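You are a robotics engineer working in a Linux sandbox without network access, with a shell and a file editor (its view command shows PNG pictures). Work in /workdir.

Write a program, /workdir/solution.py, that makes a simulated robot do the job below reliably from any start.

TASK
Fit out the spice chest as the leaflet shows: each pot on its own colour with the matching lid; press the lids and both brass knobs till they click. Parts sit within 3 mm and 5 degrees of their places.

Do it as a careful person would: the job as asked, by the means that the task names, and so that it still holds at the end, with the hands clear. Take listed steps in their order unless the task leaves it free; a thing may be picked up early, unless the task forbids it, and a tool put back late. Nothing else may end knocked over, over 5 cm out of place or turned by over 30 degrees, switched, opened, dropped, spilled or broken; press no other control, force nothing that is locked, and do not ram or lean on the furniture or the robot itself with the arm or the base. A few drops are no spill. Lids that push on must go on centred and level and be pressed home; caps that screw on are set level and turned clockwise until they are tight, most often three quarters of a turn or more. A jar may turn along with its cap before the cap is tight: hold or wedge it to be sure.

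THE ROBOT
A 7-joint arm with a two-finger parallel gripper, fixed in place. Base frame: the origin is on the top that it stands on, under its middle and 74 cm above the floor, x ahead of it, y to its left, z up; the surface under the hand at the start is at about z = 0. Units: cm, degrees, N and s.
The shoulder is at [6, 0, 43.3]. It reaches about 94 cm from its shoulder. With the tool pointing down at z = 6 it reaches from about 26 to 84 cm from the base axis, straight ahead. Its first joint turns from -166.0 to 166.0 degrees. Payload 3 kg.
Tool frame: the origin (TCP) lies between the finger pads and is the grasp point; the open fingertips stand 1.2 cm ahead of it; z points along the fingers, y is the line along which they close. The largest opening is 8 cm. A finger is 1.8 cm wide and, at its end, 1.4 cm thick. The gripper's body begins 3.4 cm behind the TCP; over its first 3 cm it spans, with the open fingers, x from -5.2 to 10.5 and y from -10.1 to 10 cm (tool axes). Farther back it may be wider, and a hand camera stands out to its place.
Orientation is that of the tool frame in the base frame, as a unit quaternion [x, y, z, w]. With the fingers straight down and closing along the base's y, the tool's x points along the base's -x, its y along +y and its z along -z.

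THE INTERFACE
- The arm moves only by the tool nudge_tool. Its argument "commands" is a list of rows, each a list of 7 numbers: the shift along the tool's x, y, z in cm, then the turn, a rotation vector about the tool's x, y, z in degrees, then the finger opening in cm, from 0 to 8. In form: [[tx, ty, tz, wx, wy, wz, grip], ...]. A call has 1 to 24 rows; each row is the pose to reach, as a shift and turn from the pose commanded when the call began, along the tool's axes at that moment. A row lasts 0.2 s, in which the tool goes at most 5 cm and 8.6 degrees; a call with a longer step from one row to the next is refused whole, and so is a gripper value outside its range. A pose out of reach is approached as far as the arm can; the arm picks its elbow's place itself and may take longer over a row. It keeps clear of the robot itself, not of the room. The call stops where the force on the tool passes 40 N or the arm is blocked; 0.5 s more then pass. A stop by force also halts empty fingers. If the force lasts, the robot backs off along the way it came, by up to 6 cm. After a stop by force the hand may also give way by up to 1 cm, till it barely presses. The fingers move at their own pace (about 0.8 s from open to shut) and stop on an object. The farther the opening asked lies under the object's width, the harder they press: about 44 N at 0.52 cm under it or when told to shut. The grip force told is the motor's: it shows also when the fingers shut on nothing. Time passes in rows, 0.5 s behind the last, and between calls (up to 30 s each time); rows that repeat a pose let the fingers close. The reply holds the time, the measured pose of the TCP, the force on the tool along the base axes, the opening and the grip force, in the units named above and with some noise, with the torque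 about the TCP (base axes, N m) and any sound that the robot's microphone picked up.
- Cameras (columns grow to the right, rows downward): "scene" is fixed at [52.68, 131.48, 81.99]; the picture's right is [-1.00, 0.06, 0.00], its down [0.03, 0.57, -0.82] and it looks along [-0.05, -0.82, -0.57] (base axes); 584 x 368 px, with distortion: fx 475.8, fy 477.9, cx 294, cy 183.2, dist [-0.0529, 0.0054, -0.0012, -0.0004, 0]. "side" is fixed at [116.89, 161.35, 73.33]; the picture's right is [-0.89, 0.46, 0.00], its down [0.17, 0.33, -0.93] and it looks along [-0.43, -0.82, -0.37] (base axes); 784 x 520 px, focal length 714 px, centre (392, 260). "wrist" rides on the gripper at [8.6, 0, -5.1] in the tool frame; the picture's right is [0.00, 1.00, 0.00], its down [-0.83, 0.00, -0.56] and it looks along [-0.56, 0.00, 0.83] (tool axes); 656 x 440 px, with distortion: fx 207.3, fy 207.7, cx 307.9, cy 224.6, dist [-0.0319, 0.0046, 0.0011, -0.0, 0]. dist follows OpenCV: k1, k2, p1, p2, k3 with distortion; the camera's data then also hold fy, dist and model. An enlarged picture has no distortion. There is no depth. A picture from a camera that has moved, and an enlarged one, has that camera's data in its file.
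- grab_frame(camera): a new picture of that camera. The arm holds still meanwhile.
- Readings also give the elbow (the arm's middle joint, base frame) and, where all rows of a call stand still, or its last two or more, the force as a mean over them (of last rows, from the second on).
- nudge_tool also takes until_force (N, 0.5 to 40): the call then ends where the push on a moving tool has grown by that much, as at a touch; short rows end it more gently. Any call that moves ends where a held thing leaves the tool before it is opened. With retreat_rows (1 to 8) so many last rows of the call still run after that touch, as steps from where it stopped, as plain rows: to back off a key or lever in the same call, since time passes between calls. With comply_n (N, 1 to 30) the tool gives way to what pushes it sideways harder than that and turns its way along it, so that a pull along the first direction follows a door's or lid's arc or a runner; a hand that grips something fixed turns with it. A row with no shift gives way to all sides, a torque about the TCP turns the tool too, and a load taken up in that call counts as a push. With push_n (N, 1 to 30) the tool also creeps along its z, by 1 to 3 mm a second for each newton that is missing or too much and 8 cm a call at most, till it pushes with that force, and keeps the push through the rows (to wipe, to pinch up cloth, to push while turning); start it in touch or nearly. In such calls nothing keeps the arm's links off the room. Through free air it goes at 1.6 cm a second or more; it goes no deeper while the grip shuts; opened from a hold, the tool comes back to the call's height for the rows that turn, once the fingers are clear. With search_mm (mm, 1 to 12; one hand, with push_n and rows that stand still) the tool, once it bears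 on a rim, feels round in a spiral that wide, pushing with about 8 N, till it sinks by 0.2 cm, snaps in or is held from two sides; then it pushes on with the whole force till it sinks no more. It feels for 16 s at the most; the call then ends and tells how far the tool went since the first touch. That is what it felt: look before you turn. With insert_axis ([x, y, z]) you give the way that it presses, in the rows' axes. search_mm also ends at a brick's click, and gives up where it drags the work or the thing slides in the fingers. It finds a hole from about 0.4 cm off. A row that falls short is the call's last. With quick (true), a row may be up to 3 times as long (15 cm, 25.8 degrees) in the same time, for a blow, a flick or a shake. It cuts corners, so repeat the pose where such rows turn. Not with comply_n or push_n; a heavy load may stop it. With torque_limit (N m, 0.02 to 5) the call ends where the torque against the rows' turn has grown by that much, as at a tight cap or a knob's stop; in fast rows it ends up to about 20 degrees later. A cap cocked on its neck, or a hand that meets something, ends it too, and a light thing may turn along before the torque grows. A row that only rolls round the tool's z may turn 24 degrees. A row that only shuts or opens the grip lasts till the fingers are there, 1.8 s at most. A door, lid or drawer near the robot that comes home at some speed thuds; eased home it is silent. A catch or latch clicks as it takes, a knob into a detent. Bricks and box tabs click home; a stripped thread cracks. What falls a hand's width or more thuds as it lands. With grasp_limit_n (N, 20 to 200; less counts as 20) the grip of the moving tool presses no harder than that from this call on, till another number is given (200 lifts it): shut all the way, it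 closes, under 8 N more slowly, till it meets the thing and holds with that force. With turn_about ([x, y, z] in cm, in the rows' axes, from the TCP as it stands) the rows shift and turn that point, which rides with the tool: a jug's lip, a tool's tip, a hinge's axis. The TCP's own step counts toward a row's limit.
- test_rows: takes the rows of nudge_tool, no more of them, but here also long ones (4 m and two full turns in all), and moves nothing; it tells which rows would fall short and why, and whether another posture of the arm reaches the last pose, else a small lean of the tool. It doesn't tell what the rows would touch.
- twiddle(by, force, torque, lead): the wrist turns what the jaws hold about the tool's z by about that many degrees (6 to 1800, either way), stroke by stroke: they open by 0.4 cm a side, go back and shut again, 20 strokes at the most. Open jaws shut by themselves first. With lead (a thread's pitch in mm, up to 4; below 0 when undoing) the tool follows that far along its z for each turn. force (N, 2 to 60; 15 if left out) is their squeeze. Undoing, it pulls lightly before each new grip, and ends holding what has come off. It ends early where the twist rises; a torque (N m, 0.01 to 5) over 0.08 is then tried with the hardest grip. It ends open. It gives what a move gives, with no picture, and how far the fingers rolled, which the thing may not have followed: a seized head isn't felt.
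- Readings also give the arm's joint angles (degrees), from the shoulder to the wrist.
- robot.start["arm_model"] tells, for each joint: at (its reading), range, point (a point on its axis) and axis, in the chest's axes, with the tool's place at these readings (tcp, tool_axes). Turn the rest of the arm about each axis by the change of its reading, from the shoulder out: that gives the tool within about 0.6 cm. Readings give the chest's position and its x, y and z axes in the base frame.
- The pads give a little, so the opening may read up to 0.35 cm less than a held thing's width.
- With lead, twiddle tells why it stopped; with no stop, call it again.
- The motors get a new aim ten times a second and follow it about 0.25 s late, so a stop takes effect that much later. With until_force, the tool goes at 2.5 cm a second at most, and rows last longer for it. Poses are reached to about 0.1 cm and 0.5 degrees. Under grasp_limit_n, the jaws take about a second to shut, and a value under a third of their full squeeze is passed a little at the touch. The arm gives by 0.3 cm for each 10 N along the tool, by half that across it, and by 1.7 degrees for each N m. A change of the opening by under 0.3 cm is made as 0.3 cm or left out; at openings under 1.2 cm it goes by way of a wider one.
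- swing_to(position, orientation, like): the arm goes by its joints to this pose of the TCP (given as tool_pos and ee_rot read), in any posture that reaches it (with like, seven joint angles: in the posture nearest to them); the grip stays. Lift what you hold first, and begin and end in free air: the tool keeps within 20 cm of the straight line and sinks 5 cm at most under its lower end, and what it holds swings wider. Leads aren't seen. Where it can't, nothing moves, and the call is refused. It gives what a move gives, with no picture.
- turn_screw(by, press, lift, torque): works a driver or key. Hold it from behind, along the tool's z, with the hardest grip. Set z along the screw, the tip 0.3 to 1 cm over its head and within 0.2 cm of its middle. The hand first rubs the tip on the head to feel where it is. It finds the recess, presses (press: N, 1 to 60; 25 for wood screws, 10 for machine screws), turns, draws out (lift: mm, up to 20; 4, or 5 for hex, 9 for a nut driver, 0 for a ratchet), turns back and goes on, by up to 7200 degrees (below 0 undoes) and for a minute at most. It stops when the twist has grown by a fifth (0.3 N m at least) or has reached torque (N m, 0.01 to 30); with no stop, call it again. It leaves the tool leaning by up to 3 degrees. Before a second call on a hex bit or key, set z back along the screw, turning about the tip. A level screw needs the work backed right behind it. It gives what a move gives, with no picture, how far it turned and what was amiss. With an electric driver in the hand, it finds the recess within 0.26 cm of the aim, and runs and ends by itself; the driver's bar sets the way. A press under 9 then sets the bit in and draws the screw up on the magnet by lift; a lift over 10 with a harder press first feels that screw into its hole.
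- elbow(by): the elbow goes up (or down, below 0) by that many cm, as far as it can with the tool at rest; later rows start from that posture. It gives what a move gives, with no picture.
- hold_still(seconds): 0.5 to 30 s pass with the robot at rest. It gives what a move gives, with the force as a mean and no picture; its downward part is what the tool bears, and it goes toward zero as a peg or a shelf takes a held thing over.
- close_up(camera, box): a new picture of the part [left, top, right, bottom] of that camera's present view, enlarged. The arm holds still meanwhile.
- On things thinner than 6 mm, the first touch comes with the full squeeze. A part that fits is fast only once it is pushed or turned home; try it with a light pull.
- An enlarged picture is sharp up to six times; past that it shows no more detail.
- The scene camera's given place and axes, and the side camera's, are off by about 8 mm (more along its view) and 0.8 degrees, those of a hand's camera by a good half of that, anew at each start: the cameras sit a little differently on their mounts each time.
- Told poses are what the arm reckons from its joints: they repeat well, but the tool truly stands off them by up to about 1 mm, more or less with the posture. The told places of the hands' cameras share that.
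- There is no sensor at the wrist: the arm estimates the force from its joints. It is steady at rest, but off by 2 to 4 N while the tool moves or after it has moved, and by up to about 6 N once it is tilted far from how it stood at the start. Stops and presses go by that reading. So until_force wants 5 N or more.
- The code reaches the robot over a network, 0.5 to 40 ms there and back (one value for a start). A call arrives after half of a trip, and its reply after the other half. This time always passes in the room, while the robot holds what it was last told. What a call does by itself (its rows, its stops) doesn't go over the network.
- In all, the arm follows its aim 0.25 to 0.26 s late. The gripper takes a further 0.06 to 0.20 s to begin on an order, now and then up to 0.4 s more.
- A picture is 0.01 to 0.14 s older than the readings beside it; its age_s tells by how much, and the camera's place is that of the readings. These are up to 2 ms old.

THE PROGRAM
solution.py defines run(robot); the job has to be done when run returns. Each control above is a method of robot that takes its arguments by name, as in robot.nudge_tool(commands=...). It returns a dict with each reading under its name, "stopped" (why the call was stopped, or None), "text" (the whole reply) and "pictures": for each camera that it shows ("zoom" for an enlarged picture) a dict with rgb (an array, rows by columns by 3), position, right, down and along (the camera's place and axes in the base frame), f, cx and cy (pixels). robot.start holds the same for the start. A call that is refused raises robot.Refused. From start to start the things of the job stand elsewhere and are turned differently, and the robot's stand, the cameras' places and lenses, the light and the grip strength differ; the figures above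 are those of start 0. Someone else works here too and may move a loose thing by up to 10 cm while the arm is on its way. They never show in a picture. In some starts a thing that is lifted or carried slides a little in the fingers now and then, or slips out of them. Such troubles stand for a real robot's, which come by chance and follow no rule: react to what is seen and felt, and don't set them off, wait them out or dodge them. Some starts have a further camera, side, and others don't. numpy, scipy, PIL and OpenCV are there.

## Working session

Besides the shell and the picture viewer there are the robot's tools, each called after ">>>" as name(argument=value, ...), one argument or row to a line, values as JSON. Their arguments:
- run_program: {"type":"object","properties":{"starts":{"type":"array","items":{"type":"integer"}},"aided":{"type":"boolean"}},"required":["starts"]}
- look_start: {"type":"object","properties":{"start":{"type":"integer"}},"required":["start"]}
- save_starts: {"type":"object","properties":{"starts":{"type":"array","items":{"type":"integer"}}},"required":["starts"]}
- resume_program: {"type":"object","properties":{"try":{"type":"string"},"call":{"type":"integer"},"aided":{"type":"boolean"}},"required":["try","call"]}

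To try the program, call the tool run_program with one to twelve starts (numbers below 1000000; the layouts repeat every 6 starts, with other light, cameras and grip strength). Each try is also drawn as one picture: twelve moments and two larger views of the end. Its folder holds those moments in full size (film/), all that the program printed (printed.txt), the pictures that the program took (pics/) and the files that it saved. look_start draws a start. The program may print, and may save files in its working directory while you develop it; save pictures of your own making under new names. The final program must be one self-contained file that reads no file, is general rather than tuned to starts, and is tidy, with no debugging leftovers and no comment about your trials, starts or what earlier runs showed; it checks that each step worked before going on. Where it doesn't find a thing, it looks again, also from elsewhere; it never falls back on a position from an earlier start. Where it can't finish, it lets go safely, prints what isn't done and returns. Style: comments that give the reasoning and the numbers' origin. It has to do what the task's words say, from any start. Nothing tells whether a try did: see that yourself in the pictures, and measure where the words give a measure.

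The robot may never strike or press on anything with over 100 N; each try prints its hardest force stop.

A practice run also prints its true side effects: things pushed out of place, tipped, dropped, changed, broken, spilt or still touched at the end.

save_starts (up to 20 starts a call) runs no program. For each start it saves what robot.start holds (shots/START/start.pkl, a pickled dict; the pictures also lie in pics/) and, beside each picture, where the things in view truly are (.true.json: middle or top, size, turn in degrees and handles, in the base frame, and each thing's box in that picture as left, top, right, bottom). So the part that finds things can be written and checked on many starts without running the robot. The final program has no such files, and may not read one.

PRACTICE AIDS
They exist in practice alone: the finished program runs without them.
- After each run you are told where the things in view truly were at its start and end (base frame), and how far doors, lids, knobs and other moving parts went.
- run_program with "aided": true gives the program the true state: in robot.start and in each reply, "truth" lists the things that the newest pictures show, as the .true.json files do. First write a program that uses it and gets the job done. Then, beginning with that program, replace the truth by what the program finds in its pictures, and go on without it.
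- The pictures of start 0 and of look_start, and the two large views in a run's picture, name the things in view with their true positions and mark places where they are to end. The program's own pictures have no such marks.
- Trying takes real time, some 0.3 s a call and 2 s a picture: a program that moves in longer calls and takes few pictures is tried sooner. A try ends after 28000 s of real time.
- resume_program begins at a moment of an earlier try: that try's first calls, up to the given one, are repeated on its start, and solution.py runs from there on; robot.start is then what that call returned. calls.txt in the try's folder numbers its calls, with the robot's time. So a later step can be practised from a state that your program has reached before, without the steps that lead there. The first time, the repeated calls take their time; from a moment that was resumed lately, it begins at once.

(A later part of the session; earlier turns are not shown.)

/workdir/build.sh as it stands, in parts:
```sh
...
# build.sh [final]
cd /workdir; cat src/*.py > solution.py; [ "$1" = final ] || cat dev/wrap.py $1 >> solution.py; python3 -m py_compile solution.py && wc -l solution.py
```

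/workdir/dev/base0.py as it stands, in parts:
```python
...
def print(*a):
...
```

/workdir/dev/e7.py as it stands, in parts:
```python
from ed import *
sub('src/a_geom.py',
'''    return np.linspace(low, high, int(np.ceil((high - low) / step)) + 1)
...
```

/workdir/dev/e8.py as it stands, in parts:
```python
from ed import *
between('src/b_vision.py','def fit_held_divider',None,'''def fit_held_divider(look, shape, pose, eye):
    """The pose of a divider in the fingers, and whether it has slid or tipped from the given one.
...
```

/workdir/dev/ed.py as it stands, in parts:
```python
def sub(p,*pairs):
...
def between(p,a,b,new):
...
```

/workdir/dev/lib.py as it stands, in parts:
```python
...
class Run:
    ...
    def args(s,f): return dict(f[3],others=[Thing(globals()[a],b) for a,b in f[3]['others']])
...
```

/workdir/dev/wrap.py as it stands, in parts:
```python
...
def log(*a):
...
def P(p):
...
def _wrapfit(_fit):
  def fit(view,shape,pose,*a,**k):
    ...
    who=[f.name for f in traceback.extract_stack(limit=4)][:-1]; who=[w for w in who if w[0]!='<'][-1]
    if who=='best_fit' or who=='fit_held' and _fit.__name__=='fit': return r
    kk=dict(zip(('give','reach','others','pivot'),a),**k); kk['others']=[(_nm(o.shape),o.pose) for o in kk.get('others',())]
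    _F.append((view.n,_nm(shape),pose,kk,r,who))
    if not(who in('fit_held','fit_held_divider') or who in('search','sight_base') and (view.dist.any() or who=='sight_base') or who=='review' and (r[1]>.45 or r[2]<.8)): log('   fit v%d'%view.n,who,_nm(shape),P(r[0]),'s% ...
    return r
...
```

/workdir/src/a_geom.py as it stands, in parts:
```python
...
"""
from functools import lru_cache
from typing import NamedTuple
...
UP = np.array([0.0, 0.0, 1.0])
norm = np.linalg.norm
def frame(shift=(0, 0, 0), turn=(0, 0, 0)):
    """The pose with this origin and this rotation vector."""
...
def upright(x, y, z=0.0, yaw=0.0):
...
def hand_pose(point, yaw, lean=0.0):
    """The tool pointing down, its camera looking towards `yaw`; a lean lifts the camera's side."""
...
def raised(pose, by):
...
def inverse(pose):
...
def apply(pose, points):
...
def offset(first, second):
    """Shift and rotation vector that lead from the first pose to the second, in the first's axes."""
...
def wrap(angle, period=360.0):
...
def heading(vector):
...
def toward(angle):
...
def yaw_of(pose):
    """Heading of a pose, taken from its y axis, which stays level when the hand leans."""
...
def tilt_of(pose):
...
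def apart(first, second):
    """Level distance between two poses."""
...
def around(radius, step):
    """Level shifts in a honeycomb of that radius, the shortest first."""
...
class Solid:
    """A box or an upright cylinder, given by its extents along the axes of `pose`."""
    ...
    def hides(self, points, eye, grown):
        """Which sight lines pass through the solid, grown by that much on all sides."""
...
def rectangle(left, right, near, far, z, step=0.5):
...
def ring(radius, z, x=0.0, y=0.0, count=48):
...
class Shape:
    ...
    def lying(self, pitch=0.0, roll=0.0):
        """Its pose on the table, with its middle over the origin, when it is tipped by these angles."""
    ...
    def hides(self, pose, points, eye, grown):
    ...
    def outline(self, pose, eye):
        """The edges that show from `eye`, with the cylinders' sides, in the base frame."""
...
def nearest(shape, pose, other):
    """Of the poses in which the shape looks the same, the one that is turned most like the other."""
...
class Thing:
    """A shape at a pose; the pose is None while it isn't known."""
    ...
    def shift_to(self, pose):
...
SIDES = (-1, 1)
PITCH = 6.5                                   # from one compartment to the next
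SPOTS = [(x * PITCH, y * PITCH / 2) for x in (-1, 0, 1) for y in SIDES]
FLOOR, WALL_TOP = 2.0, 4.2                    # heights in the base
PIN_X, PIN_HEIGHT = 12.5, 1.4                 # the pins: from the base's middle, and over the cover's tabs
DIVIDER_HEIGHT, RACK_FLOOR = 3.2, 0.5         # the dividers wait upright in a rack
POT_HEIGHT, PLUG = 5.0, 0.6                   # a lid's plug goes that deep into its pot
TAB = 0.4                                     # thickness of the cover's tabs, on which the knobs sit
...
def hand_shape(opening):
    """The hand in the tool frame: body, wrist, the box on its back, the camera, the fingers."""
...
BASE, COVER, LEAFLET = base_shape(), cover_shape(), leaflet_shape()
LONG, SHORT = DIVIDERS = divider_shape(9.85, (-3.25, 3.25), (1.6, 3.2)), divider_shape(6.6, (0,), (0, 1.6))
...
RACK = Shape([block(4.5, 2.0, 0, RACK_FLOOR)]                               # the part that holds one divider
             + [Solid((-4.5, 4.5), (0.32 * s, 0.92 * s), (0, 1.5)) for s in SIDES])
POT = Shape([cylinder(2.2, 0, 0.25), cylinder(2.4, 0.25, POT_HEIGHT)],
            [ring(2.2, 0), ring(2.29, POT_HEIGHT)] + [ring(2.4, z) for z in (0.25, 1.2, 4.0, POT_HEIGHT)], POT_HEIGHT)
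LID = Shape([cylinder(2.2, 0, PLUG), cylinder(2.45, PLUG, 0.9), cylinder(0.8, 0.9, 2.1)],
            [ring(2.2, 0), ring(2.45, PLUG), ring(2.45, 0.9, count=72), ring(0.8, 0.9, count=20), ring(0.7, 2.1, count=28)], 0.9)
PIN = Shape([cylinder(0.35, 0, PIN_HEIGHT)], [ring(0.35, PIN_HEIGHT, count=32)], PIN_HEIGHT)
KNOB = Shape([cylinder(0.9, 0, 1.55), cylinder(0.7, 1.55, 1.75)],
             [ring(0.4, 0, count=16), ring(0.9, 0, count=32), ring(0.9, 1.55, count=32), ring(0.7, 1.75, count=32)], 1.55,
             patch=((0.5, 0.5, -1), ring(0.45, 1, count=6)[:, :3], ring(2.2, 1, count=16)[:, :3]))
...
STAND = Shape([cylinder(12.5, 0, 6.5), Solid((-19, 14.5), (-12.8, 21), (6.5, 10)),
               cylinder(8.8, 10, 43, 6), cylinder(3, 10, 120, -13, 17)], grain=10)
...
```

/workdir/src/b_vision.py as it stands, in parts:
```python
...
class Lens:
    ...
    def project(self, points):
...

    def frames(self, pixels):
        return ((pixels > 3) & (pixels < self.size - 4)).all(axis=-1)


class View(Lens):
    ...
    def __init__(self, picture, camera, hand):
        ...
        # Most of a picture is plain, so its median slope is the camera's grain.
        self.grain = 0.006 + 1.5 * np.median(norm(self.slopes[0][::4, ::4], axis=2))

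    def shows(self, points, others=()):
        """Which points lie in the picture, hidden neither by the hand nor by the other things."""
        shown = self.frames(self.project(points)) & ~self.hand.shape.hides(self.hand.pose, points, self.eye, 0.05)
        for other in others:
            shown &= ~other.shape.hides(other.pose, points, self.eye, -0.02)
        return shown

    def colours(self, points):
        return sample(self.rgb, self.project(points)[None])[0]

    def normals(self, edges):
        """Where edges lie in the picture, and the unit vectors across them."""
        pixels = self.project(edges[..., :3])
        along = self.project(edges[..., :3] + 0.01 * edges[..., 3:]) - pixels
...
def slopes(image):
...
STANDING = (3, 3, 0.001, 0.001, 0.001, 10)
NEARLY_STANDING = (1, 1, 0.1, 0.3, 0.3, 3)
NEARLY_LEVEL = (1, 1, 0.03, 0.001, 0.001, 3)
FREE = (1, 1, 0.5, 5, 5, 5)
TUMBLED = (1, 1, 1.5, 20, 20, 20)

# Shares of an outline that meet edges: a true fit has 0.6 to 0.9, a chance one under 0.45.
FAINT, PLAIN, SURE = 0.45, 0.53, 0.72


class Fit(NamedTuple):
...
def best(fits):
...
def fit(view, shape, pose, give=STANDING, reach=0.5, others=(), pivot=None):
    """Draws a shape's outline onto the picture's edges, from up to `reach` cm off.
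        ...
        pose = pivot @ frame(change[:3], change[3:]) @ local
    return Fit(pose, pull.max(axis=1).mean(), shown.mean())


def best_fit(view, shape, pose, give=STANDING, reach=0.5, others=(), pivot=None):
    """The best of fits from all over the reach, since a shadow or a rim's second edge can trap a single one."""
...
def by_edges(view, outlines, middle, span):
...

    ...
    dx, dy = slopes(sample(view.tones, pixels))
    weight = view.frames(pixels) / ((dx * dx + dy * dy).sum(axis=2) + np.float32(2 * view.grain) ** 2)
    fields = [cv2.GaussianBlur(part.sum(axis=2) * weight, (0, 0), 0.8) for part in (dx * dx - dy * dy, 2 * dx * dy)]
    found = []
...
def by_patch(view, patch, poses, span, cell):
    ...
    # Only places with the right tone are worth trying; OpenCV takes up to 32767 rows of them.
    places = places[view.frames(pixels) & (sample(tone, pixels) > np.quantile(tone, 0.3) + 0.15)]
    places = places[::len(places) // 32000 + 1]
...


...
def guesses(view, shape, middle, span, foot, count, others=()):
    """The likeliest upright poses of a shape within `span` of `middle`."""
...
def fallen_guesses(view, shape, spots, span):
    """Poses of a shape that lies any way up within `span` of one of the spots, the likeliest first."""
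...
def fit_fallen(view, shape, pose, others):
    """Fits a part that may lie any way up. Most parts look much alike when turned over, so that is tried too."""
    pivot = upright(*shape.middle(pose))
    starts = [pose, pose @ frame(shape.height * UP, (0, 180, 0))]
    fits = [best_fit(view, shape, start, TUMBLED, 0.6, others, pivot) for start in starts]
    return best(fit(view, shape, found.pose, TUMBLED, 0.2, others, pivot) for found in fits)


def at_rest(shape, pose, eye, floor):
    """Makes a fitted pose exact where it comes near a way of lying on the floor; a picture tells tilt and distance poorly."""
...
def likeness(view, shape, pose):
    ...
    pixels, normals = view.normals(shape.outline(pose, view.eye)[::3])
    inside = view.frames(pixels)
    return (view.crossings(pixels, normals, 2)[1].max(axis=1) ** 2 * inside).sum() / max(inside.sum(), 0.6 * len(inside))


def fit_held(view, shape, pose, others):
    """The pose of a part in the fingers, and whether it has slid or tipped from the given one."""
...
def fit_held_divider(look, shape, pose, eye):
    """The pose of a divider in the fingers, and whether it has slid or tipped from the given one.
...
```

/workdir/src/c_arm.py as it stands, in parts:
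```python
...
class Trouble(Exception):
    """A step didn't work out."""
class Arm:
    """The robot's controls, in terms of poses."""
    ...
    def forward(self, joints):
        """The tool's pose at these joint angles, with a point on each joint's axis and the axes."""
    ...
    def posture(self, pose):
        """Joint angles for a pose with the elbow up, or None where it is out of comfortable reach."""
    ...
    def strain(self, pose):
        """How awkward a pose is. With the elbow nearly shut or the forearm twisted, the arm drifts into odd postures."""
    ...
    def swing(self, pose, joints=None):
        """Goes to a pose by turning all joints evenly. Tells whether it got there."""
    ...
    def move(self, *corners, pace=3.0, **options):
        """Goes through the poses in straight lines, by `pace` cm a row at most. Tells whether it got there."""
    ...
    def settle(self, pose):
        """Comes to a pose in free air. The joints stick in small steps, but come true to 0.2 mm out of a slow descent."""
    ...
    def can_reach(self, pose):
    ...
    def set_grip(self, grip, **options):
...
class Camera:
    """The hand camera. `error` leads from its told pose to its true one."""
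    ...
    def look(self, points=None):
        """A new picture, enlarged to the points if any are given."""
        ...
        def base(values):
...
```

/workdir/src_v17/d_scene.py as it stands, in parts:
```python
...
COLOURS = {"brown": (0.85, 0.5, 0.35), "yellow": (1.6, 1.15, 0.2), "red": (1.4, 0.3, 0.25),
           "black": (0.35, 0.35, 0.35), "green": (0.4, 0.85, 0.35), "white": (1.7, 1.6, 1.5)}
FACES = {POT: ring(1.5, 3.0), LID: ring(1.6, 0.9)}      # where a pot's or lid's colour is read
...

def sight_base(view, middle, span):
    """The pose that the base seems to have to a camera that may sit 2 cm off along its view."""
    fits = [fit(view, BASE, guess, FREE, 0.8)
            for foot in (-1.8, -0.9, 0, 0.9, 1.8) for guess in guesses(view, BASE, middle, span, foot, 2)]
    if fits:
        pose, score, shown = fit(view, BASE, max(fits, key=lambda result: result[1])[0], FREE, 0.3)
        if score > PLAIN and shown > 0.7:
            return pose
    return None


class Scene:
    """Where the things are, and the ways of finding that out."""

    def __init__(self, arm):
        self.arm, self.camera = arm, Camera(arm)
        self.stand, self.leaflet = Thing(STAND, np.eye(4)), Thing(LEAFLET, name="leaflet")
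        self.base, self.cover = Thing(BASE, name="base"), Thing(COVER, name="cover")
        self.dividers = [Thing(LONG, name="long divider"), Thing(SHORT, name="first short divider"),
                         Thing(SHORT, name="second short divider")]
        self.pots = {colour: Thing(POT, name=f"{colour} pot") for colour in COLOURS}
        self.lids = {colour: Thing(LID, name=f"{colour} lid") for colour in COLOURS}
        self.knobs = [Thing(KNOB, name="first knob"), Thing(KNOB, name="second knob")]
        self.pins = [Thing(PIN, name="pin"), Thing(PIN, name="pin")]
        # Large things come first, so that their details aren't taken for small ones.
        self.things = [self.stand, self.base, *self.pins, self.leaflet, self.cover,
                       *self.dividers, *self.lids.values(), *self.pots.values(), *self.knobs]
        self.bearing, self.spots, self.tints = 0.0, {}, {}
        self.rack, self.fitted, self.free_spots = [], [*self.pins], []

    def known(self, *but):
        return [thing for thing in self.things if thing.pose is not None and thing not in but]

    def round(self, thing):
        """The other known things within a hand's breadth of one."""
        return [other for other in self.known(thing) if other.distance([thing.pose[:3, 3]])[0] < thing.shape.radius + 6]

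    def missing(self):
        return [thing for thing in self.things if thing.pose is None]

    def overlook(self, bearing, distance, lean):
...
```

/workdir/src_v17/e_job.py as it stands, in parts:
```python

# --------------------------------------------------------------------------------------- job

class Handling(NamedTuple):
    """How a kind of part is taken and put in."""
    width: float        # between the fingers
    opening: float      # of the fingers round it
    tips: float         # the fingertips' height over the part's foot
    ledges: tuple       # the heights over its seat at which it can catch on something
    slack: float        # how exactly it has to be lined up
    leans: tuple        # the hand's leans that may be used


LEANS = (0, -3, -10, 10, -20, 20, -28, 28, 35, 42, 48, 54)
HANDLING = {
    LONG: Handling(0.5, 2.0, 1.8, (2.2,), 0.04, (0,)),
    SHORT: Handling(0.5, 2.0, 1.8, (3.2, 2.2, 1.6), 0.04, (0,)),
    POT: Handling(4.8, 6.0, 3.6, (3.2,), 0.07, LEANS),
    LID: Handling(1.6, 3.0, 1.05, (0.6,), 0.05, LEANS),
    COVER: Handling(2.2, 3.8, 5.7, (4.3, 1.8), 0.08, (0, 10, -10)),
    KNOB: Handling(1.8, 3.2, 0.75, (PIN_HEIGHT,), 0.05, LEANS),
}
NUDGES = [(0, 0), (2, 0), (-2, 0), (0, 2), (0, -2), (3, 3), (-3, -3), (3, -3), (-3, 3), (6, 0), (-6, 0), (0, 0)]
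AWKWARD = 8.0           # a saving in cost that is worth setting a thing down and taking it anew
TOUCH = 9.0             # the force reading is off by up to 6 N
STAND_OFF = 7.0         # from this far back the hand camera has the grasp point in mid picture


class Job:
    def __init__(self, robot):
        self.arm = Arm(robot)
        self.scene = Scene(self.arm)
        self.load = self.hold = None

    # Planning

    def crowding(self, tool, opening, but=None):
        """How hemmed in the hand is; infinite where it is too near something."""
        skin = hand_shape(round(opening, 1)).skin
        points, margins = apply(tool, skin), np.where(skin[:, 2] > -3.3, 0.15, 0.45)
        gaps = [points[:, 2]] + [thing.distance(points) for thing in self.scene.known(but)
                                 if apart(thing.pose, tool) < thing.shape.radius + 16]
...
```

```bash
cd /workdir/dev && cat > e9.py <<'EOF'
from ed import *
sub('src/b_vision.py',
'''        self.grain = 0.006 + 1.5 * np.median(norm(self.slopes[0][::4, ::4], axis=2))
''','''        self.grain = 0.006 + 1.5 * np.median(norm(self.slopes[0][::4, ::4], axis=2))
        self.heeded = np.pad(np.ones(self.size[::-1] - 8, np.uint8), 4)

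    def heeds(self, pixels):
        columns, rows = np.moveaxis(np.clip(np.rint(pixels), 0, self.size - 1).astype(int), -1, 0)
        return self.heeded[rows, columns] > 0

    def ignore(self, things):
        """From now on passes over whatever lies within 3.5 mm of these things' outlines."""
        points = np.vstack([thing.shape.outline(thing.pose, self.eye) for thing in things])[:, :3]
        points = points[self.shows(points, things)]
        for pixel, radius in zip(self.project(points), 0.35 * self.focal[0] / norm(points - self.eye, axis=1)):
            cv2.circle(self.heeded, np.rint(pixel).astype(int).tolist(), round(radius), 0, -1)
        return self
''',
'''
    def frames(self, pixels):
        return ((pixels > 3) & (pixels < self.size - 4)).all(axis=-1)
''','',
'shown = self.frames(self.project(points))','shown = self.heeds(self.project(points))',
'weight = view.frames(pixels) /','weight = view.heeds(pixels) /',
'places[view.frames(pixels) &','places[view.heeds(pixels) &',
'inside = view.frames(pixels)','inside = view.heeds(pixels)',
'    return Fit(pose, pull.max(axis=1).mean(), shown.mean())','''    # A small part of an outline may well meet edges by chance, so it counts for less.
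    return Fit(pose, pull.max(axis=1).mean() * min(1, shown.mean() / 0.3), shown.mean())''',
'''    pivot = upright(*shape.middle(pose))
    starts = [pose, pose @ frame(shape.height * UP, (0, 180, 0))]
    fits = [best_fit(view, shape, start, TUMBLED, 0.6, others, pivot) for start in starts]
    return best(fit(view, shape, found.pose, TUMBLED, 0.2, others, pivot) for found in fits)
''','''    pivot = upright(*shape.middle(pose))
    fits = [best_fit(view, shape, start, TUMBLED, 0.6, others, pivot)
            for start in (pose, pose @ frame(shape.height * UP, (0, 180, 0)))]
    same, turned = (fit(view, shape, found.pose, TUMBLED, 0.2, others, pivot) for found in fits)
    log('   same %.2f turned %.2f' % (same.score, turned.score))
    return turned if turned.score > same.score + 0.02 else same
''')
sub('src/a_geom.py','''             + [Solid((-4.5, 4.5), (0.32 * s, 0.92 * s), (0, 1.5)) for s in SIDES])''',
'''             + [Solid((-4.5, 4.5), (0.32 * s, 0.92 * s), (0, 1.5)) for s in SIDES],
             [rectangle(-4.5, 4.5, 0.32 * s, 0.92 * s, 1.5) for s in SIDES])''')
sub('src/d_scene.py','''# Shares of an outline that meet edges: a true fit has 0.6 to 0.9, a chance one under 0.45.
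FAINT, PLAIN = 0.4, 0.53

''','')
between('src/d_scene.py','def sight_base',None,'''def sight_base(view, middle, span):
    """The pose that the base seems to have to a camera that may sit 2 cm off along its view."""
    found = best(fit(view, BASE, guess, FREE, 0.8)
                 for foot in (-1.8, -0.9, 0, 0.9, 1.8) for guess in guesses(view, BASE, middle, span, foot, 2))
    if found.score:
        found = fit(view, BASE, found.pose, FREE, 0.3)
    return found.pose if found.score > PLAIN and found.shown > 0.6 else None


class Scene:
    """Where the things are, and the ways of finding that out."""

    def __init__(self, arm):
        self.arm, self.camera = arm, Camera(arm)
        self.stand, self.leaflet = Thing(STAND, np.eye(4)), Thing(LEAFLET, name="leaflet")
        self.base, self.cover = Thing(BASE, name="base"), Thing(COVER, name="cover")
        self.dividers = [Thing(LONG, name="long divider"), Thing(SHORT, name="first short divider"),
                         Thing(SHORT, name="second short divider")]
        self.pots = {colour: Thing(POT, name=f"{colour} pot") for colour in COLOURS}
        self.lids = {colour: Thing(LID, name=f"{colour} lid") for colour in COLOURS}
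        self.knobs = [Thing(KNOB, name="first knob"), Thing(KNOB, name="second knob")]
        self.pins = [Thing(PIN, name="pin"), Thing(PIN, name="pin")]
        # Large things come first, so that their details aren't taken for small ones.
        self.parts = [self.cover, *self.dividers, *self.lids.values(), *self.pots.values(), *self.knobs]
        self.things = [self.stand, self.base, *self.pins, self.leaflet, *self.parts]
        self.fitted = self.base.riders = [*self.pins]
        self.bearing, self.spots = 0.0, {}
        self.tints = {}                       # of the pots and lids that are found but not yet told apart
        self.ground = []                      # points at which something has stood on the table

    def known(self, *but):
        return [thing for thing in self.things if thing.pose is not None and thing not in but]

    def missing(self):
        return [thing for thing in self.things if thing.pose is None]

    def before(self, thing):
        """The things that may hide some of this one from the camera."""
        points, eye = thing.skin[::3], self.camera.eye
        return [other for other in self.known(thing) if other.shape.hides(other.pose, points, eye, 1.2).any()]

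    def lose(self, thing):
        thing.lost_at, thing.pose = thing.middle, None
        self.tints.pop(thing, None)
        if thing in self.fitted:
            self.fitted.remove(thing)

    def lift(self, thing):
        """Notes that a thing leaves its place; a divider leaves its stretch of the rack behind."""
        thing.fallen = False
        if thing in self.fitted:
            self.fitted.remove(thing)
        elif thing.shape in DIVIDERS and tilt_of(thing.pose) < 3 and abs(thing.pose[2, 3] - RACK_FLOOR) < 0.25:
            self.things.append(Thing(RACK, raised(thing.pose, -RACK_FLOOR)))

    def free_spots(self, thing):
        """A few roomy spots of bare table, the best first. There is table between any two things that stood on it."""
        points = np.array([(first + second) / 2 for first in self.ground for second in self.ground])
        room = np.min([other.distance(points) for other in self.known(thing)], axis=0) - thing.shape.radius
        # A leaning hand takes up some 14 cm, and the arm is most at ease 45 cm from its shoulder.
        merit = np.minimum(room, 14) - np.abs(norm(points - self.arm.shoulder, axis=1) - 45) / 3
        spots = []
        for index in np.argsort(-merit):
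            if room[index] > 1.5 and all(apart(spot, frame(points[index])) > 8 for spot in spots):
                spots.append(frame(points[index]))
        return spots[:4]

    # Looking about

    def overlook(self, bearing, distance, lean):
        """Rises straight up, swings to an outlook and takes a picture there."""
        arm, bearing = self.arm, np.clip(bearing, -110, 110)       # the stand's post is at 138
        if arm.pose[2, 3] < OUTLOOK_HEIGHT - 1:
            arm.move(raised(arm.aim, OUTLOOK_HEIGHT - arm.aim[2, 3]))
        arm.swing(hand_pose(arm.shoulder + distance * toward(bearing) + OUTLOOK_HEIGHT * UP, bearing, lean))
        return self.camera.look()

    def look_down(self, point, turn=0):
        """A picture from the outlook nearest to a point, or from that many degrees round the shoulder."""
        away = (point - self.arm.shoulder)[:2]
        distance = np.clip(norm(away), 38, 73)
        return self.overlook(heading(away) + turn, distance, np.interp(distance, (38, 73), (30, 12)))

    def find_base(self):
        """A first sighting of the base; the search starts where the room's camera is aimed."""
        room = self.arm.robot.start["pictures"]["scene"]
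        aim = room["position"] - room["along"] * room["position"][2] / room["along"][2]
        for turn, distance, lean in OUTLOOKS:
            view = self.overlook(heading(aim - self.arm.shoulder) + turn, distance, lean)
            pose = sight_base(view, view.eye, 28)
            if pose is not None:
                return view, pose
        raise Trouble("the base isn't to be seen")

    def calibrate(self):
        """Looks at the base from several sides. That shows how the camera sits, and the spots' colours."""
        def add(view):
            pose = sight_base(view, self.base.middle, 3)
            if pose is not None:
                sightings.append((view, nearest(BASE, pose, self.base.pose)))
                self.base.pose = self.camera.calibrate(sightings)

        sightings = [self.find_base()]
        self.base.pose = self.camera.calibrate(sightings)
        middle = self.base.pose[:3, 3]
        self.bearing = heading(middle - self.arm.shoulder)
        for turn in (-18, 18):
            add(self.look_down(middle, turn))
        for turn, lean, height in ((0, 0, 16), (-80, 20, 19), (0, 34, 17), (80, 20, 19), (160, 10, 18)):
            self.arm.swing(hand_pose(middle + height * UP, self.bearing + turn, lean))
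            add(self.camera.look(self.base.skin))
        if len(sightings) < 7:
            raise Trouble("the base isn't where it was")
        tints = [np.median([read_tint(view, pose, ring(1.3, FLOOR, *spot), ring(2.3, FLOOR, *spot), 1.2)
                            for view, pose in sightings], axis=0) for spot in SPOTS]
        self.spots = dict(zip(name_colours(tints, list(COLOURS)), SPOTS))
        for pin, side in zip(self.pins, SIDES):
            pin.pose = self.base.pose @ upright(side * PIN_X, 0, WALL_TOP + TAB)

    # Finding things

    def is_free(self, thing):
        """Whether a thing could stand there without being inside a known one."""
        points = np.vstack([thing.skin, *(apply(thing.pose, solid.pose[:3, 3]) for solid in thing.shape.solids)])
        return all(other.distance(points).min() > -0.15 for other in self.known(thing)
                   if apart(thing.pose, other.pose) < thing.shape.radius + other.shape.radius)

    def enter(self, thing, pose, view):
        thing.pose = pose
        self.ground.append(pose[:3, 3] * (1, 1, 0))
        if thing.shape in FACES:
            self.tints[thing] = read_tint(view, pose, FACES[thing.shape], ring(4.5, 0))

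    def search(self, view, shape):
        """Finds missing things of one shape that stand in a picture; each is proved in an enlarged one."""
        foot = RACK_FLOOR if shape in DIVIDERS else 0
        reach, least_shown = (1.5, 0.4) if shape is LEAFLET else (0.5, 0.7)
        fits = [fit(view, shape, guess, STANDING, reach, self.known())
                for guess in guesses(view, shape, view.eye, 34, foot, 20, self.known())]
        for pose, score, shown in sorted(fits, key=lambda found: -found.score):
            wanted = [thing for thing in self.missing() if thing.shape is shape]
            if wanted and score > 0.3 and shown > least_shown and self.is_free(Thing(shape, pose)):
                close = self.camera.look(apply(pose, shape.skin))
                found = fit(close, shape, pose, others=self.known())
                if found.score > PLAIN:
                    self.enter(wanted[0], found.pose, close)

    def see_fallen(self, view, thing):
        found = fit_fallen(view, thing.shape, thing.pose, self.before(thing))
        in_rack = any(other.shape is RACK and other.distance([thing.middle * (1, 1, 0)])[0] < 0.5 for other in self.things)
        return found._replace(pose=at_rest(thing.shape, found.pose, view.eye, RACK_FLOOR * in_rack))

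    def search_fallen(self, shape, middle):
        """The best fit of a shape that lies any way up within 9 cm of a point, on the table or on other things."""
        known = self.known()
        spots = np.array([middle + shift + floor * UP for shift in around(6, 5.7) for floor in (0, 2.5, 5, 7.5)])
        borne = np.min([thing.distance(spots) for thing in self.known(self.stand, self.leaflet)], axis=0) < 2.5
        view = self.camera.look(middle + ring(6 + 0.7 * shape.radius, 3)[:, :3]).ignore(known)
        found = best(fit(view, shape, pose, TUMBLED, 0.6, self.before(Thing(shape, pose)))
                     for pose in fallen_guesses(view, shape, spots[borne | (spots[:, 2] == 0)], 3.3)[:30])
        if found.score > 0.35:
            thing = Thing(shape, found.pose)
            found = self.see_fallen(self.camera.look(thing.skin).ignore(known), thing)
            log('FALLEN', P(found.pose), 's%.2f v%.2f' % found[1:])
        return found

    def recover(self, thing):
        """Looks for a thing round where it was lost, from over that place and then from beside it."""
        thing.fallen, middle = True, thing.lost_at * (1, 1, 0)
        outward = toward(heading(middle - self.arm.shoulder))
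        for aside in (0, -15 * outward, 15 * toward(heading(self.base.middle - middle)), 12 * outward):
            self.review(self.look_down(middle + aside))
            found = best([])
            for shift in around(30, 15):
                if found.score < SURE:
                    found = best([found, self.search_fallen(thing.shape, middle + shift)])
            if found.score > PLAIN:
                self.enter(thing, found.pose, self.camera.look(apply(found.pose, thing.shape.skin)))
                return

    def tell_apart(self, kind):
        """Pots and lids are entered as they come; comparing them all tells best which is which."""
        colours = [colour for colour, thing in kind.items() if thing.pose is None or thing in self.tints]
        found = [(self.tints.pop(thing), thing.pose, thing.fallen) for thing in kind.values() if thing in self.tints]
        for colour in colours:
            kind[colour].pose = None
        for colour, (_, pose, fallen) in zip(name_colours([row[0] for row in found], colours) if found else (), found):
            kind[colour].pose, kind[colour].fallen = pose, fallen

    def survey(self):
        """Looks for all that is missing, from one outlook after another."""
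        for thing in self.missing():
            if thing.fallen:
                self.recover(thing)
        for turn, distance, lean in OUTLOOKS:
            if self.missing():
                view = self.overlook(self.bearing + turn, distance, lean)
                self.review(view)
                for shape in dict.fromkeys(thing.shape for thing in self.missing()):
                    self.search(view, shape)
        for thing in self.missing():
            if thing.lost_at is not None and not thing.fallen:     # it may have been knocked over
                self.recover(thing)
        self.tell_apart(self.pots)
        self.tell_apart(self.lids)
        if self.missing():
            raise Trouble(f"the {self.missing()[0].name} isn't to be seen")

    # Keeping track

    def locate(self, thing, give=STANDING):
        """Corrects a thing's pose from a new picture. False if that ought to show it there, but doesn't."""
        view = self.camera.look(thing.skin)
        if thing.fallen:
            found = self.see_fallen(view, thing)
        else:
            found = best_fit(view, thing.shape, thing.pose, give, 0.8, self.before(thing))
        if found.score > FAINT:
            thing.shift_to(found.pose)
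        return found.score > FAINT or found.shown < 0.2

    def review(self, view):
        """Strikes out the loose parts that a picture ought to show but doesn't."""
        for thing in self.known(*self.fitted):
            if thing in self.parts and apart(thing.pose, view.camera) < 30:
                found = fit(view, thing.shape, thing.pose, others=self.before(thing))
                if found.shown > 0.8 and found.score < FAINT and not self.locate(thing):
                    self.lose(thing)

    def confirm(self, thing):
        """Makes sure that a thing in the chest stands level at the height it should, and notes exactly where."""
        height = thing.pose[2, 3]
        # A single picture tells height to 4 mm and tilt to 4 degrees.
        if not (self.locate(thing, FREE) and abs(thing.pose[2, 3] - height) < 0.6 and tilt_of(thing.pose) < 6):
            thing.fallen = True
            self.lose(thing)
            raise Trouble(f"the {thing.name} doesn't sit in its place")
        thing.shift_to(upright(*apply(thing.pose, thing.shape.key * UP)[:2], height, yaw_of(thing.pose)))

    def inspect(self):
        """Looks from above where the chest stands now, and whether its pots and lids still sit in it."""
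        top = self.cover if self.cover in self.fitted else self.base
        view = self.look_down(top.middle)
        found = best(fit(view, top.shape, guess, reach=0.8)
                     for guess in [top.pose, *guesses(view, top.shape, top.middle, 14, top.pose[2, 3], 3)])
        self.base.shift_to(nearest(top.shape, found.pose, top.pose) @ inverse(top.pose) @ self.base.pose)
        if not self.locate(top):
            raise Trouble("the chest isn't where it was")
        closed = [pot for lid in self.lids.values() for pot in lid.riders]
        for thing in [thing for thing in self.fitted if thing.shape in FACES and thing not in closed and top is self.base]:
            self.confirm(thing)
''')
between('src/e_job.py','NUDGES =',None,'''
# Where a fallen part can be pinched: the pads' x and z on it, their line's turn about x, its width there.
PINCHES = {POT: [(0, z, 0, 4.8) for z in (0.5, 1.8, 3.2, 4.5)], LID: [(0, 0.75, 0, 4.9), (0, 1.9, 0, 1.6)],
           KNOB: [(0, 1.2, 0, 1.8)], COVER: [(0, 6.6, 0, 2.2)],
           LONG: [(x, *across) for x in (0, -5, 5) for across in ((2.3, 0, 0.5), (1.6, 90, DIVIDER_HEIGHT))]}
# How a part may be let go on its way back to upright, as pitch and roll, the best first. From the
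# small angles it tips upright by itself. A divider that lies flat has to be stood on end first.
RESTS = {POT: [(0, 0), (15, 0), (25, 0), (90, 0)], LID: [(pitch, 0) for pitch in (0, 20, 40, 55, 66, 146)],
         LONG: [(0, 0), (90, 0), (-90, 0), (0, 90), (0, -90)], COVER: [(0, 0)]}
PINCHES[SHORT], RESTS[SHORT], RESTS[KNOB] = PINCHES[LONG], RESTS[LONG], RESTS[POT]

NUDGES = [(0, 0), (2, 0), (-2, 0), (0, 2), (0, -2), (3, 3), (-3, -3), (3, -3), (-3, 3), (6, 0), (-6, 0)]
AWKWARD = 8.0           # a saving in cost that is worth setting a thing down and taking it anew
TOUCH = 9.0             # the force reading is off by up to 6 N
STAND_OFF = 7.0         # from this far back the hand camera has the grasp point in mid picture
BACK = frame((0, 0, -STAND_OFF))


class Plan(NamedTuple):
    """A way of carrying a thing."""
    cost: float = np.inf
    grasp: np.ndarray = None        # the tool's pose on the thing
    hold: np.ndarray = None         # the thing's pose in the tool once the fingers have closed
    width: float = 0.0
    opening: float = 0.0
    watched: bool = True            # whether the camera can tell how it sits in the fingers
    seat: np.ndarray = None


def cheapest(plans):
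    return min(plans, key=lambda plan: plan.cost, default=Plan())


def turns(shape, step=15):
    """The turns after which a shape looks the same."""
    return [upright(0, 0, 0, turn) for turn in range(0, 360, shape.period or step)]


def off_table(tool, opening):
    """The tool's pose, raised as far as needed to keep the fingertips just off the table."""
    tips = apply(tool, [(0.9 * x, (opening / 2 + 1.4) * y, 1.2) for x in SIDES for y in SIDES])
    return raised(tool, max(0, 0.16 - tips[:, 2].min()))


def is_handy(tool):
    """Whether the hand leans by 72 degrees at most, and by 45 at most where it rolls or dips the camera's side."""
    return tool[2, 2] < -0.3 and tool[2, 0] > -0.71 and abs(tool[2, 1]) < 0.71


class Planner:
    """Chooses how to take a thing and how to turn it, so that the hand has room at both ends of the way."""

    def __init__(self, scene):
        self.scene, self.arm = scene, scene.arm
        self.refused = []                     # tool poses that the robot says it can't reach

    def crowding(self, thing, tool, opening):
        """How hemmed in the hand is by other things; infinite where it is too near one."""
        skin = hand_shape(round(opening, 1)).skin
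        points, margins = apply(tool, skin), np.where(skin[:, 2] > -3.3, 0.15, 0.45)
        gaps = [points[:, 2]] + [other.distance(points) for other in self.scene.known(thing, *thing.riders)
                                 if apart(other.pose, tool) < other.shape.radius + 16]
        nearness = np.array([(margins / np.maximum(gap, 0.01)).max() for gap in gaps])
        return nearness @ nearness if nearness.max() < 1 else np.inf

    def effort(self, thing, tool, opening):
        """The cost of working on a thing with the hand there, and of drawing back from it."""
        crowding = self.crowding(thing, tool, opening)
        if (np.isinf(crowding) or np.isinf(self.crowding(thing, tool @ BACK, opening))
                or any(norm((tool @ BACK - other @ BACK)[:, 3]) < 0.3 for other in self.refused)):
            return np.inf
        eye = (tool @ self.scene.camera.mount)[:3, 3]
        blind = any(other.shape.hides(other.pose, [tool[:3, 3]], eye, 0) for other in self.scene.known(thing)
                    if apart(other.pose, tool) < other.shape.radius + 9)
        return 4 * crowding + 10 * blind + max(self.arm.strain(tool), self.arm.strain(tool @ BACK))

    def aimed(self, thing, plan, seats):
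        """The plan, ending at the best of these seats."""
        costs = [self.effort(thing, off_table(seat @ inverse(plan.hold), plan.opening), plan.opening) for seat in seats]
        return cheapest(plan._replace(cost=plan.cost + cost, seat=seat) for cost, seat in zip(costs, seats))

    def grasps(self, thing, lean, cost):
        """The ways of taking an upright thing with that lean."""
        how, camera = HANDLING[thing.shape], self.scene.camera
        sin, cos = np.sin(np.radians(lean)), np.cos(np.radians(lean))
        # The pads' middle (0.3 past the TCP) lies on the part's axis, their lowest corner at `tips`.
        tool, rolls = hand_pose((0.3 * sin, 0, how.tips + 1.2 * cos + 0.9 * abs(sin)), 0, lean), (0,)
        if thing.shape in DIVIDERS:
            # With its end just past the camera, a divider shows exactly where that end is. Next
            # to the leaflet the hand rolls away, and the divider leans over in its rack.
            tool[0, 3] = (camera.mount @ camera.error)[0, 3] + 0.5 - thing.shape.radius
            rolls = (0, -4, 4, -7, 7, -10, 10)
        for turn in turns(thing.shape):
            for roll in rolls:
                grasp = frame(turn=(roll, 0, 0)) @ turn @ tool
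                effort = self.effort(thing, thing.pose @ grasp, how.opening)
                yield Plan(cost + abs(roll) / 4 + effort, grasp, inverse(turn @ tool), how.width, how.opening)

    def carry(self, thing, seat):
        """The best plan that brings an upright thing to a seat."""
        plan, seats = Plan(), [seat @ turn for turn in turns(thing.shape)]
        for lean in HANDLING[thing.shape].leans:
            cost = max(lean / 12, -lean / 5)               # leaning back, the camera sees things too flatly
            taking = cheapest(self.grasps(thing, lean, cost) if cost + 0.5 < plan.cost else ())
            if taking.cost < plan.cost:
                plan = cheapest([plan, self.aimed(thing, taking, seats)])
        return plan

    def stop_over(self, thing, seat):
        """A free spot on which to take a thing anew, if no grasp suits both its place and its seat."""
        direct = self.carry(thing, seat).cost
        for spot in self.scene.free_spots(thing) if direct > AWKWARD else ():
            if max(self.carry(thing, spot).cost, self.carry(Thing(thing.shape, spot), seat).cost) + AWKWARD < direct:
                return spot
        return None

    def pinches(self, thing):
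        """The ways of taking a thing that lies any way up."""
        for x, z, roll, width in PINCHES[thing.shape]:
            pads, opening = frame((x, 0, z), (roll, 0, 0)), width + 1.3
            for turn in turns(thing.shape, 30):
                for angle in range(0, 360, 6):
                    tool = off_table(thing.pose @ pads @ turn @ frame(turn=(0, angle, 0)) @ frame(-0.3 * UP), opening)
                    if is_handy(tool) and thing.distance(apply(tool, hand_shape(round(opening, 1)).skin)).min() > 0.25:
                        # Held off its middle, a thing may turn in the fingers; a rolled hand is awkward.
                        cost = np.hypot(x, z - thing.shape.height / 2) + 10 * abs(tool[2, 1]) + self.effort(thing, tool, opening)
                        yield Plan(cost, inverse(thing.pose) @ tool, inverse(tool) @ thing.pose, width, opening, False)

    def parkings(self, thing, rest):
        """Seats on the bare table for a thing that is tipped as at this pose."""
        rest = frame((*-thing.shape.middle(rest)[:2], -thing.shape.lowest(rest))) @ rest
        return [spot @ upright(0, 0, 0, yaw) @ rest for spot in self.scene.free_spots(thing) for yaw in range(0, 360, 30)]

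    def turn_up(self, thing):
        """The best plan that turns a fallen thing upright, or as far that way as the hand can lean."""
        takings = sorted((plan for plan in self.pinches(thing) if plan.cost < np.inf), key=lambda plan: plan.cost)
        for angles in RESTS[thing.shape]:
            rest = thing.shape.lying(*angles)
            seats, plans = self.parkings(thing, rest), []
            for taking in takings:
                if is_handy(rest @ taking.grasp) and taking.cost < cheapest(plans).cost:
                    plans.append(self.aimed(thing, taking, seats))
            if cheapest(plans).cost < np.inf:
                return cheapest(plans)
        return Plan()


class Hand:
    """Takes things, carries them and puts them down, watching what it holds."""

    def __init__(self, scene, planner):
        self.scene, self.planner, self.arm = scene, planner, scene.arm
        self.load = self.plan = None
        self.hold = self.firm = None          # the load's pose in the tool: as last seen, and since it last slid

    def holds(self):
        return self.load is not None and self.arm.opening > self.plan.width / 2

    def travel(self, goal):
        """Swings the hand to a pose by the lowest way that passes well clear of everything."""
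        arm, carried = self.arm, []
        if self.load:
            self.load.shift_to(arm.pose @ self.hold)
            carried = [self.load, *self.load.riders]
        things = self.scene.known(*carried)
        skin = np.vstack([arm.hand.shape.skin[::3], *(apply(inverse(arm.pose), thing.skin[::2]) for thing in carried)])

        def gaps(joints):
            points = apply(arm.forward(joints)[0], skin)
            lowest = points[:, 2].min()
            return np.array([lowest] + [thing.distance(points).min() if top + 3 > lowest else 3
                                        for thing, top in zip(things, tops)])

        def over(pose, level):
            """A posture above a pose; near the stand it lies farther out, where the arm is folded less tightly."""
            pose = raised(pose, max(0, level - pose[2, 3]))
            outward = toward(heading(pose[:3, 3] - arm.shoulder))
            postures = (arm.posture(frame(out * outward) @ pose) for out in range(0, 20, 3))
            return next((joints for joints in postures if joints is not None and joints[3] < 158), None)

        last, tops = arm.posture(goal), [thing.skin[:, 2].max() for thing in things]
        if last is None:
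            raise Trouble("it is out of reach")
        # Where the way begins or ends close to something, it only must not come much closer.
        margins = np.minimum(2.0, 0.7 * np.minimum(gaps(arm.joints), gaps(last)) - 0.1)
        for level in (0, *range(10, 40, 3)):
            way = [arm.joints, *(over(pose, level) for pose in (arm.pose, goal) if pose[2, 3] < level), last]
            if all(joints is not None for joints in way) and all(
                    (gaps(joints) > margins).all() for leg in zip(way, way[1:]) for joints in np.linspace(*leg, 25)):
                log('   way', level)
                if all(arm.swing(arm.forward(joints)[0], joints) for joints in way[1:-1]) and arm.swing(goal, last):
                    return
                raise Trouble("the arm was stopped on its way")
        raise Trouble("there is no clear way")

    def finds(self, thing, give):
        """Looks at a thing anew, and tells whether it is still about where it was thought to be."""
        thought = thing.pose
        if not self.scene.locate(thing, give):
            self.scene.lose(thing)
        return thing.pose is not None and norm(offset(thought, thing.pose) / (1, 1, 1, 10, 10, 10)) < 0.6

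    def reach_for(self, thing, make_plan):
        """Brings the open fingers round a thing, and returns the plan by which it did."""
        arm, scene = self.arm, self.scene
        for _ in range(4):
            plan = make_plan()
            if np.isinf(plan.cost):
                raise Trouble("there is no room for the hand")
            log('PLAN', thing.name, P(thing.pose), '%.1f' % plan.cost, P(plan.seat), P(plan.seat @ inverse(plan.hold)), P(thing.pose @ plan.grasp))
            arm.set_grip(plan.opening)
            self.travel(thing.pose @ plan.grasp @ BACK)
            # Someone may have moved it, or its neighbours, since it was last seen.
            tilt = tilt_of(thing.pose)
            scene.review(scene.camera.look())
            if not scene.missing() and self.finds(thing, STANDING):
                goal = off_table(thing.pose @ plan.grasp, plan.opening)
                if not arm.can_reach(goal):
                    self.planner.refused.append(goal)
                    continue
                arm.move(goal @ frame((0, 0, -3.5)), goal, pace=0.5, until_force=12)
                if norm(offset(arm.pose, goal)[:3]) < 0.4 and self.finds(thing, NEARLY_STANDING):
                    return plan
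                arm.move(goal @ BACK)
            if scene.missing() or abs(tilt_of(thing.pose) - tilt) > 8:
                raise Trouble("things aren't as they were last seen")
        raise Trouble("the fingers can't get round it")

    def take(self, thing, make_plan):
        arm = self.arm
        self.plan = self.reach_for(thing, make_plan)
        self.load, self.hold, self.firm = thing, self.plan.hold, self.plan.hold
        self.scene.lift(thing)
        arm.set_grip(0)
        self.see_hold()
        if thing.shape in DIVIDERS:            # still standing, it shows what later looks are compared with
            self.firm = self.hold
        # Low things may stand under the stand's plate, so they leave the way the hand came.
        eased = raised(arm.aim, 0.4)
        arm.move(eased, eased @ BACK if thing.middle[2] < 1.4 else raised(arm.aim, STAND_OFF), pace=1.5)
        self.check_hold()

    def see_hold(self):
        """Looks how the load sits in the fingers, and tells whether it has slid."""
        thing, tool, camera = self.load, self.arm.pose, self.scene.camera
        if not self.holds():
            raise Trouble("it slipped out of the fingers")
        thing.shift_to(tool @ self.firm)
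        if not self.plan.watched:
            return False
        if thing.shape in DIVIDERS:
            pose, slid = fit_held_divider(camera.look, thing.shape, thing.pose, camera.eye)
        else:
            pose, slid = fit_held(camera.look(thing.skin), thing.shape, thing.pose, self.scene.before(thing))
            self.firm = inverse(tool) @ pose if slid else self.firm
        thing.shift_to(pose)
        self.hold = inverse(tool) @ pose
        log('HOLD', offset(np.eye(4), self.hold @ inverse(self.plan.hold)), P(pose))
        return slid

    def check_hold(self):
        """Makes sure that the load can still be put in. How a divider has slid can't be told exactly."""
        thing, plan = self.load, self.plan
        if self.see_hold() and (thing.shape in DIVIDERS
                                or np.isinf(self.planner.effort(thing, plan.seat @ inverse(self.hold), plan.opening))):
            raise Trouble("it has slid in the fingers")

    def bring_over(self, anchor):
        """Carries the load to above its seat, and looks where the thing that takes it is."""
        over = raised(self.plan.seat, HANDLING[self.load.shape].ledges[0]) @ inverse(self.hold)
        self.travel(over @ BACK)
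        self.check_hold()
        if not self.scene.locate(anchor, NEARLY_LEVEL):
            raise Trouble(f"the {anchor.name} isn't where it was")
        self.arm.move(raised(over, self.arm.aim[2, 3] - over[2, 3]))

    def line_up(self, seat, height):
        """Brings the load, as it is seen in the fingers, upright to that height over its seat."""
        thing = self.load
        seat = nearest(thing.shape, seat, thing.pose)
        foot = thing.shape.skin[thing.shape.skin[:, 2] < 0.1]
        for _ in range(4):
            self.arm.settle(raised(seat, height) @ inverse(self.hold))
            self.check_hold()
            miss = norm((apply(seat, foot) - apply(thing.pose, foot))[:, :2], axis=1).max()
            log('MISS %.3f' % miss, offset(thing.pose, seat))
            if miss < HANDLING[thing.shape].slack and tilt_of(thing.pose) < 1.5:
                break

    def height_over(self, seat):
        """How far the load's highest-standing part still is from its seat."""
        return (self.load.skin[:, 2] - self.load.shape.skin[:, 2]).max() - seat[2, 3]

    def feel_down(self, depth):
        """Goes down by that much, or till it touches."""
        arm, goal = self.arm, raised(self.arm.aim, -depth)
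        # A stop takes 0.3 s and a touch grows by 10 N a millimetre, so the last stretch goes slowly.
        if depth < 0.9 or arm.move(raised(goal, 0.7), pace=0.2, until_force=TOUCH):
            arm.move(goal, pace=0.07, until_force=TOUCH)

    def lower(self, seat, height):
        """Lowers the load to that height over the seat, and returns the height at which it stops."""
        self.feel_down(self.load.pose[2, 3] - seat[2, 3] - height)
        self.see_hold()
        log('LEDGE', '%.1f %.2f' % (height, self.height_over(seat) - height))
        return self.height_over(seat)

    def sink(self, seat):
        """Lowers the load past each ledge. Where it catches, it is lifted and offered again a little aside."""
        how = HANDLING[self.load.shape]
        ahead = how.ledges
        for x, y in NUDGES:
            self.line_up(seat @ upright(x * how.slack, y * how.slack), ahead[0] + 0.3)
            if all(self.lower(seat, ledge - 0.4) < ledge - 0.15 for ledge in ahead) and self.lower(seat, -0.2) < 0.45:
                return
            ahead = [ledge for ledge in how.ledges if ledge < self.height_over(seat) + 0.3] or how.ledges[-1:]
            self.arm.move(raised(self.arm.aim, ahead[0] + 0.7 - self.height_over(seat)), pace=0.5)
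        raise Trouble("it won't go in")

    def press_on(self, seat):
        """Sets the load on and pushes it down, harder each time. Tells whether it clicked; a push fit takes up to 25 N."""
        arm = self.arm
        arm.clicked = False
        for _ in range(2):
            self.sink(seat)
            for force in (16, 28, 36):
                if not arm.clicked:
                    # The arm gives by 0.3 cm for each 10 N, and eases off by itself after a stop.
                    arm.move(raised(arm.aim, -0.5 - 0.03 * force), pace=0.07, until_force=force)
            # Without a click it is drawn off again, unless it holds against a light pull.
            if arm.clicked or not arm.move(raised(arm.aim, 2), pace=0.1, until_force=TOUCH) and self.holds():
                return True
        return False

    def let_go(self):
        arm = self.arm
        if self.holds():
            if arm.force[2] > TOUCH:           # else the hand would spring down as the fingers open
                arm.move(raised(arm.aim, arm.force[2] / 150), pace=0.05)
            arm.set_grip(self.plan.opening)
        self.load = None
        arm.move(arm.aim @ BACK)

    def set_down(self):
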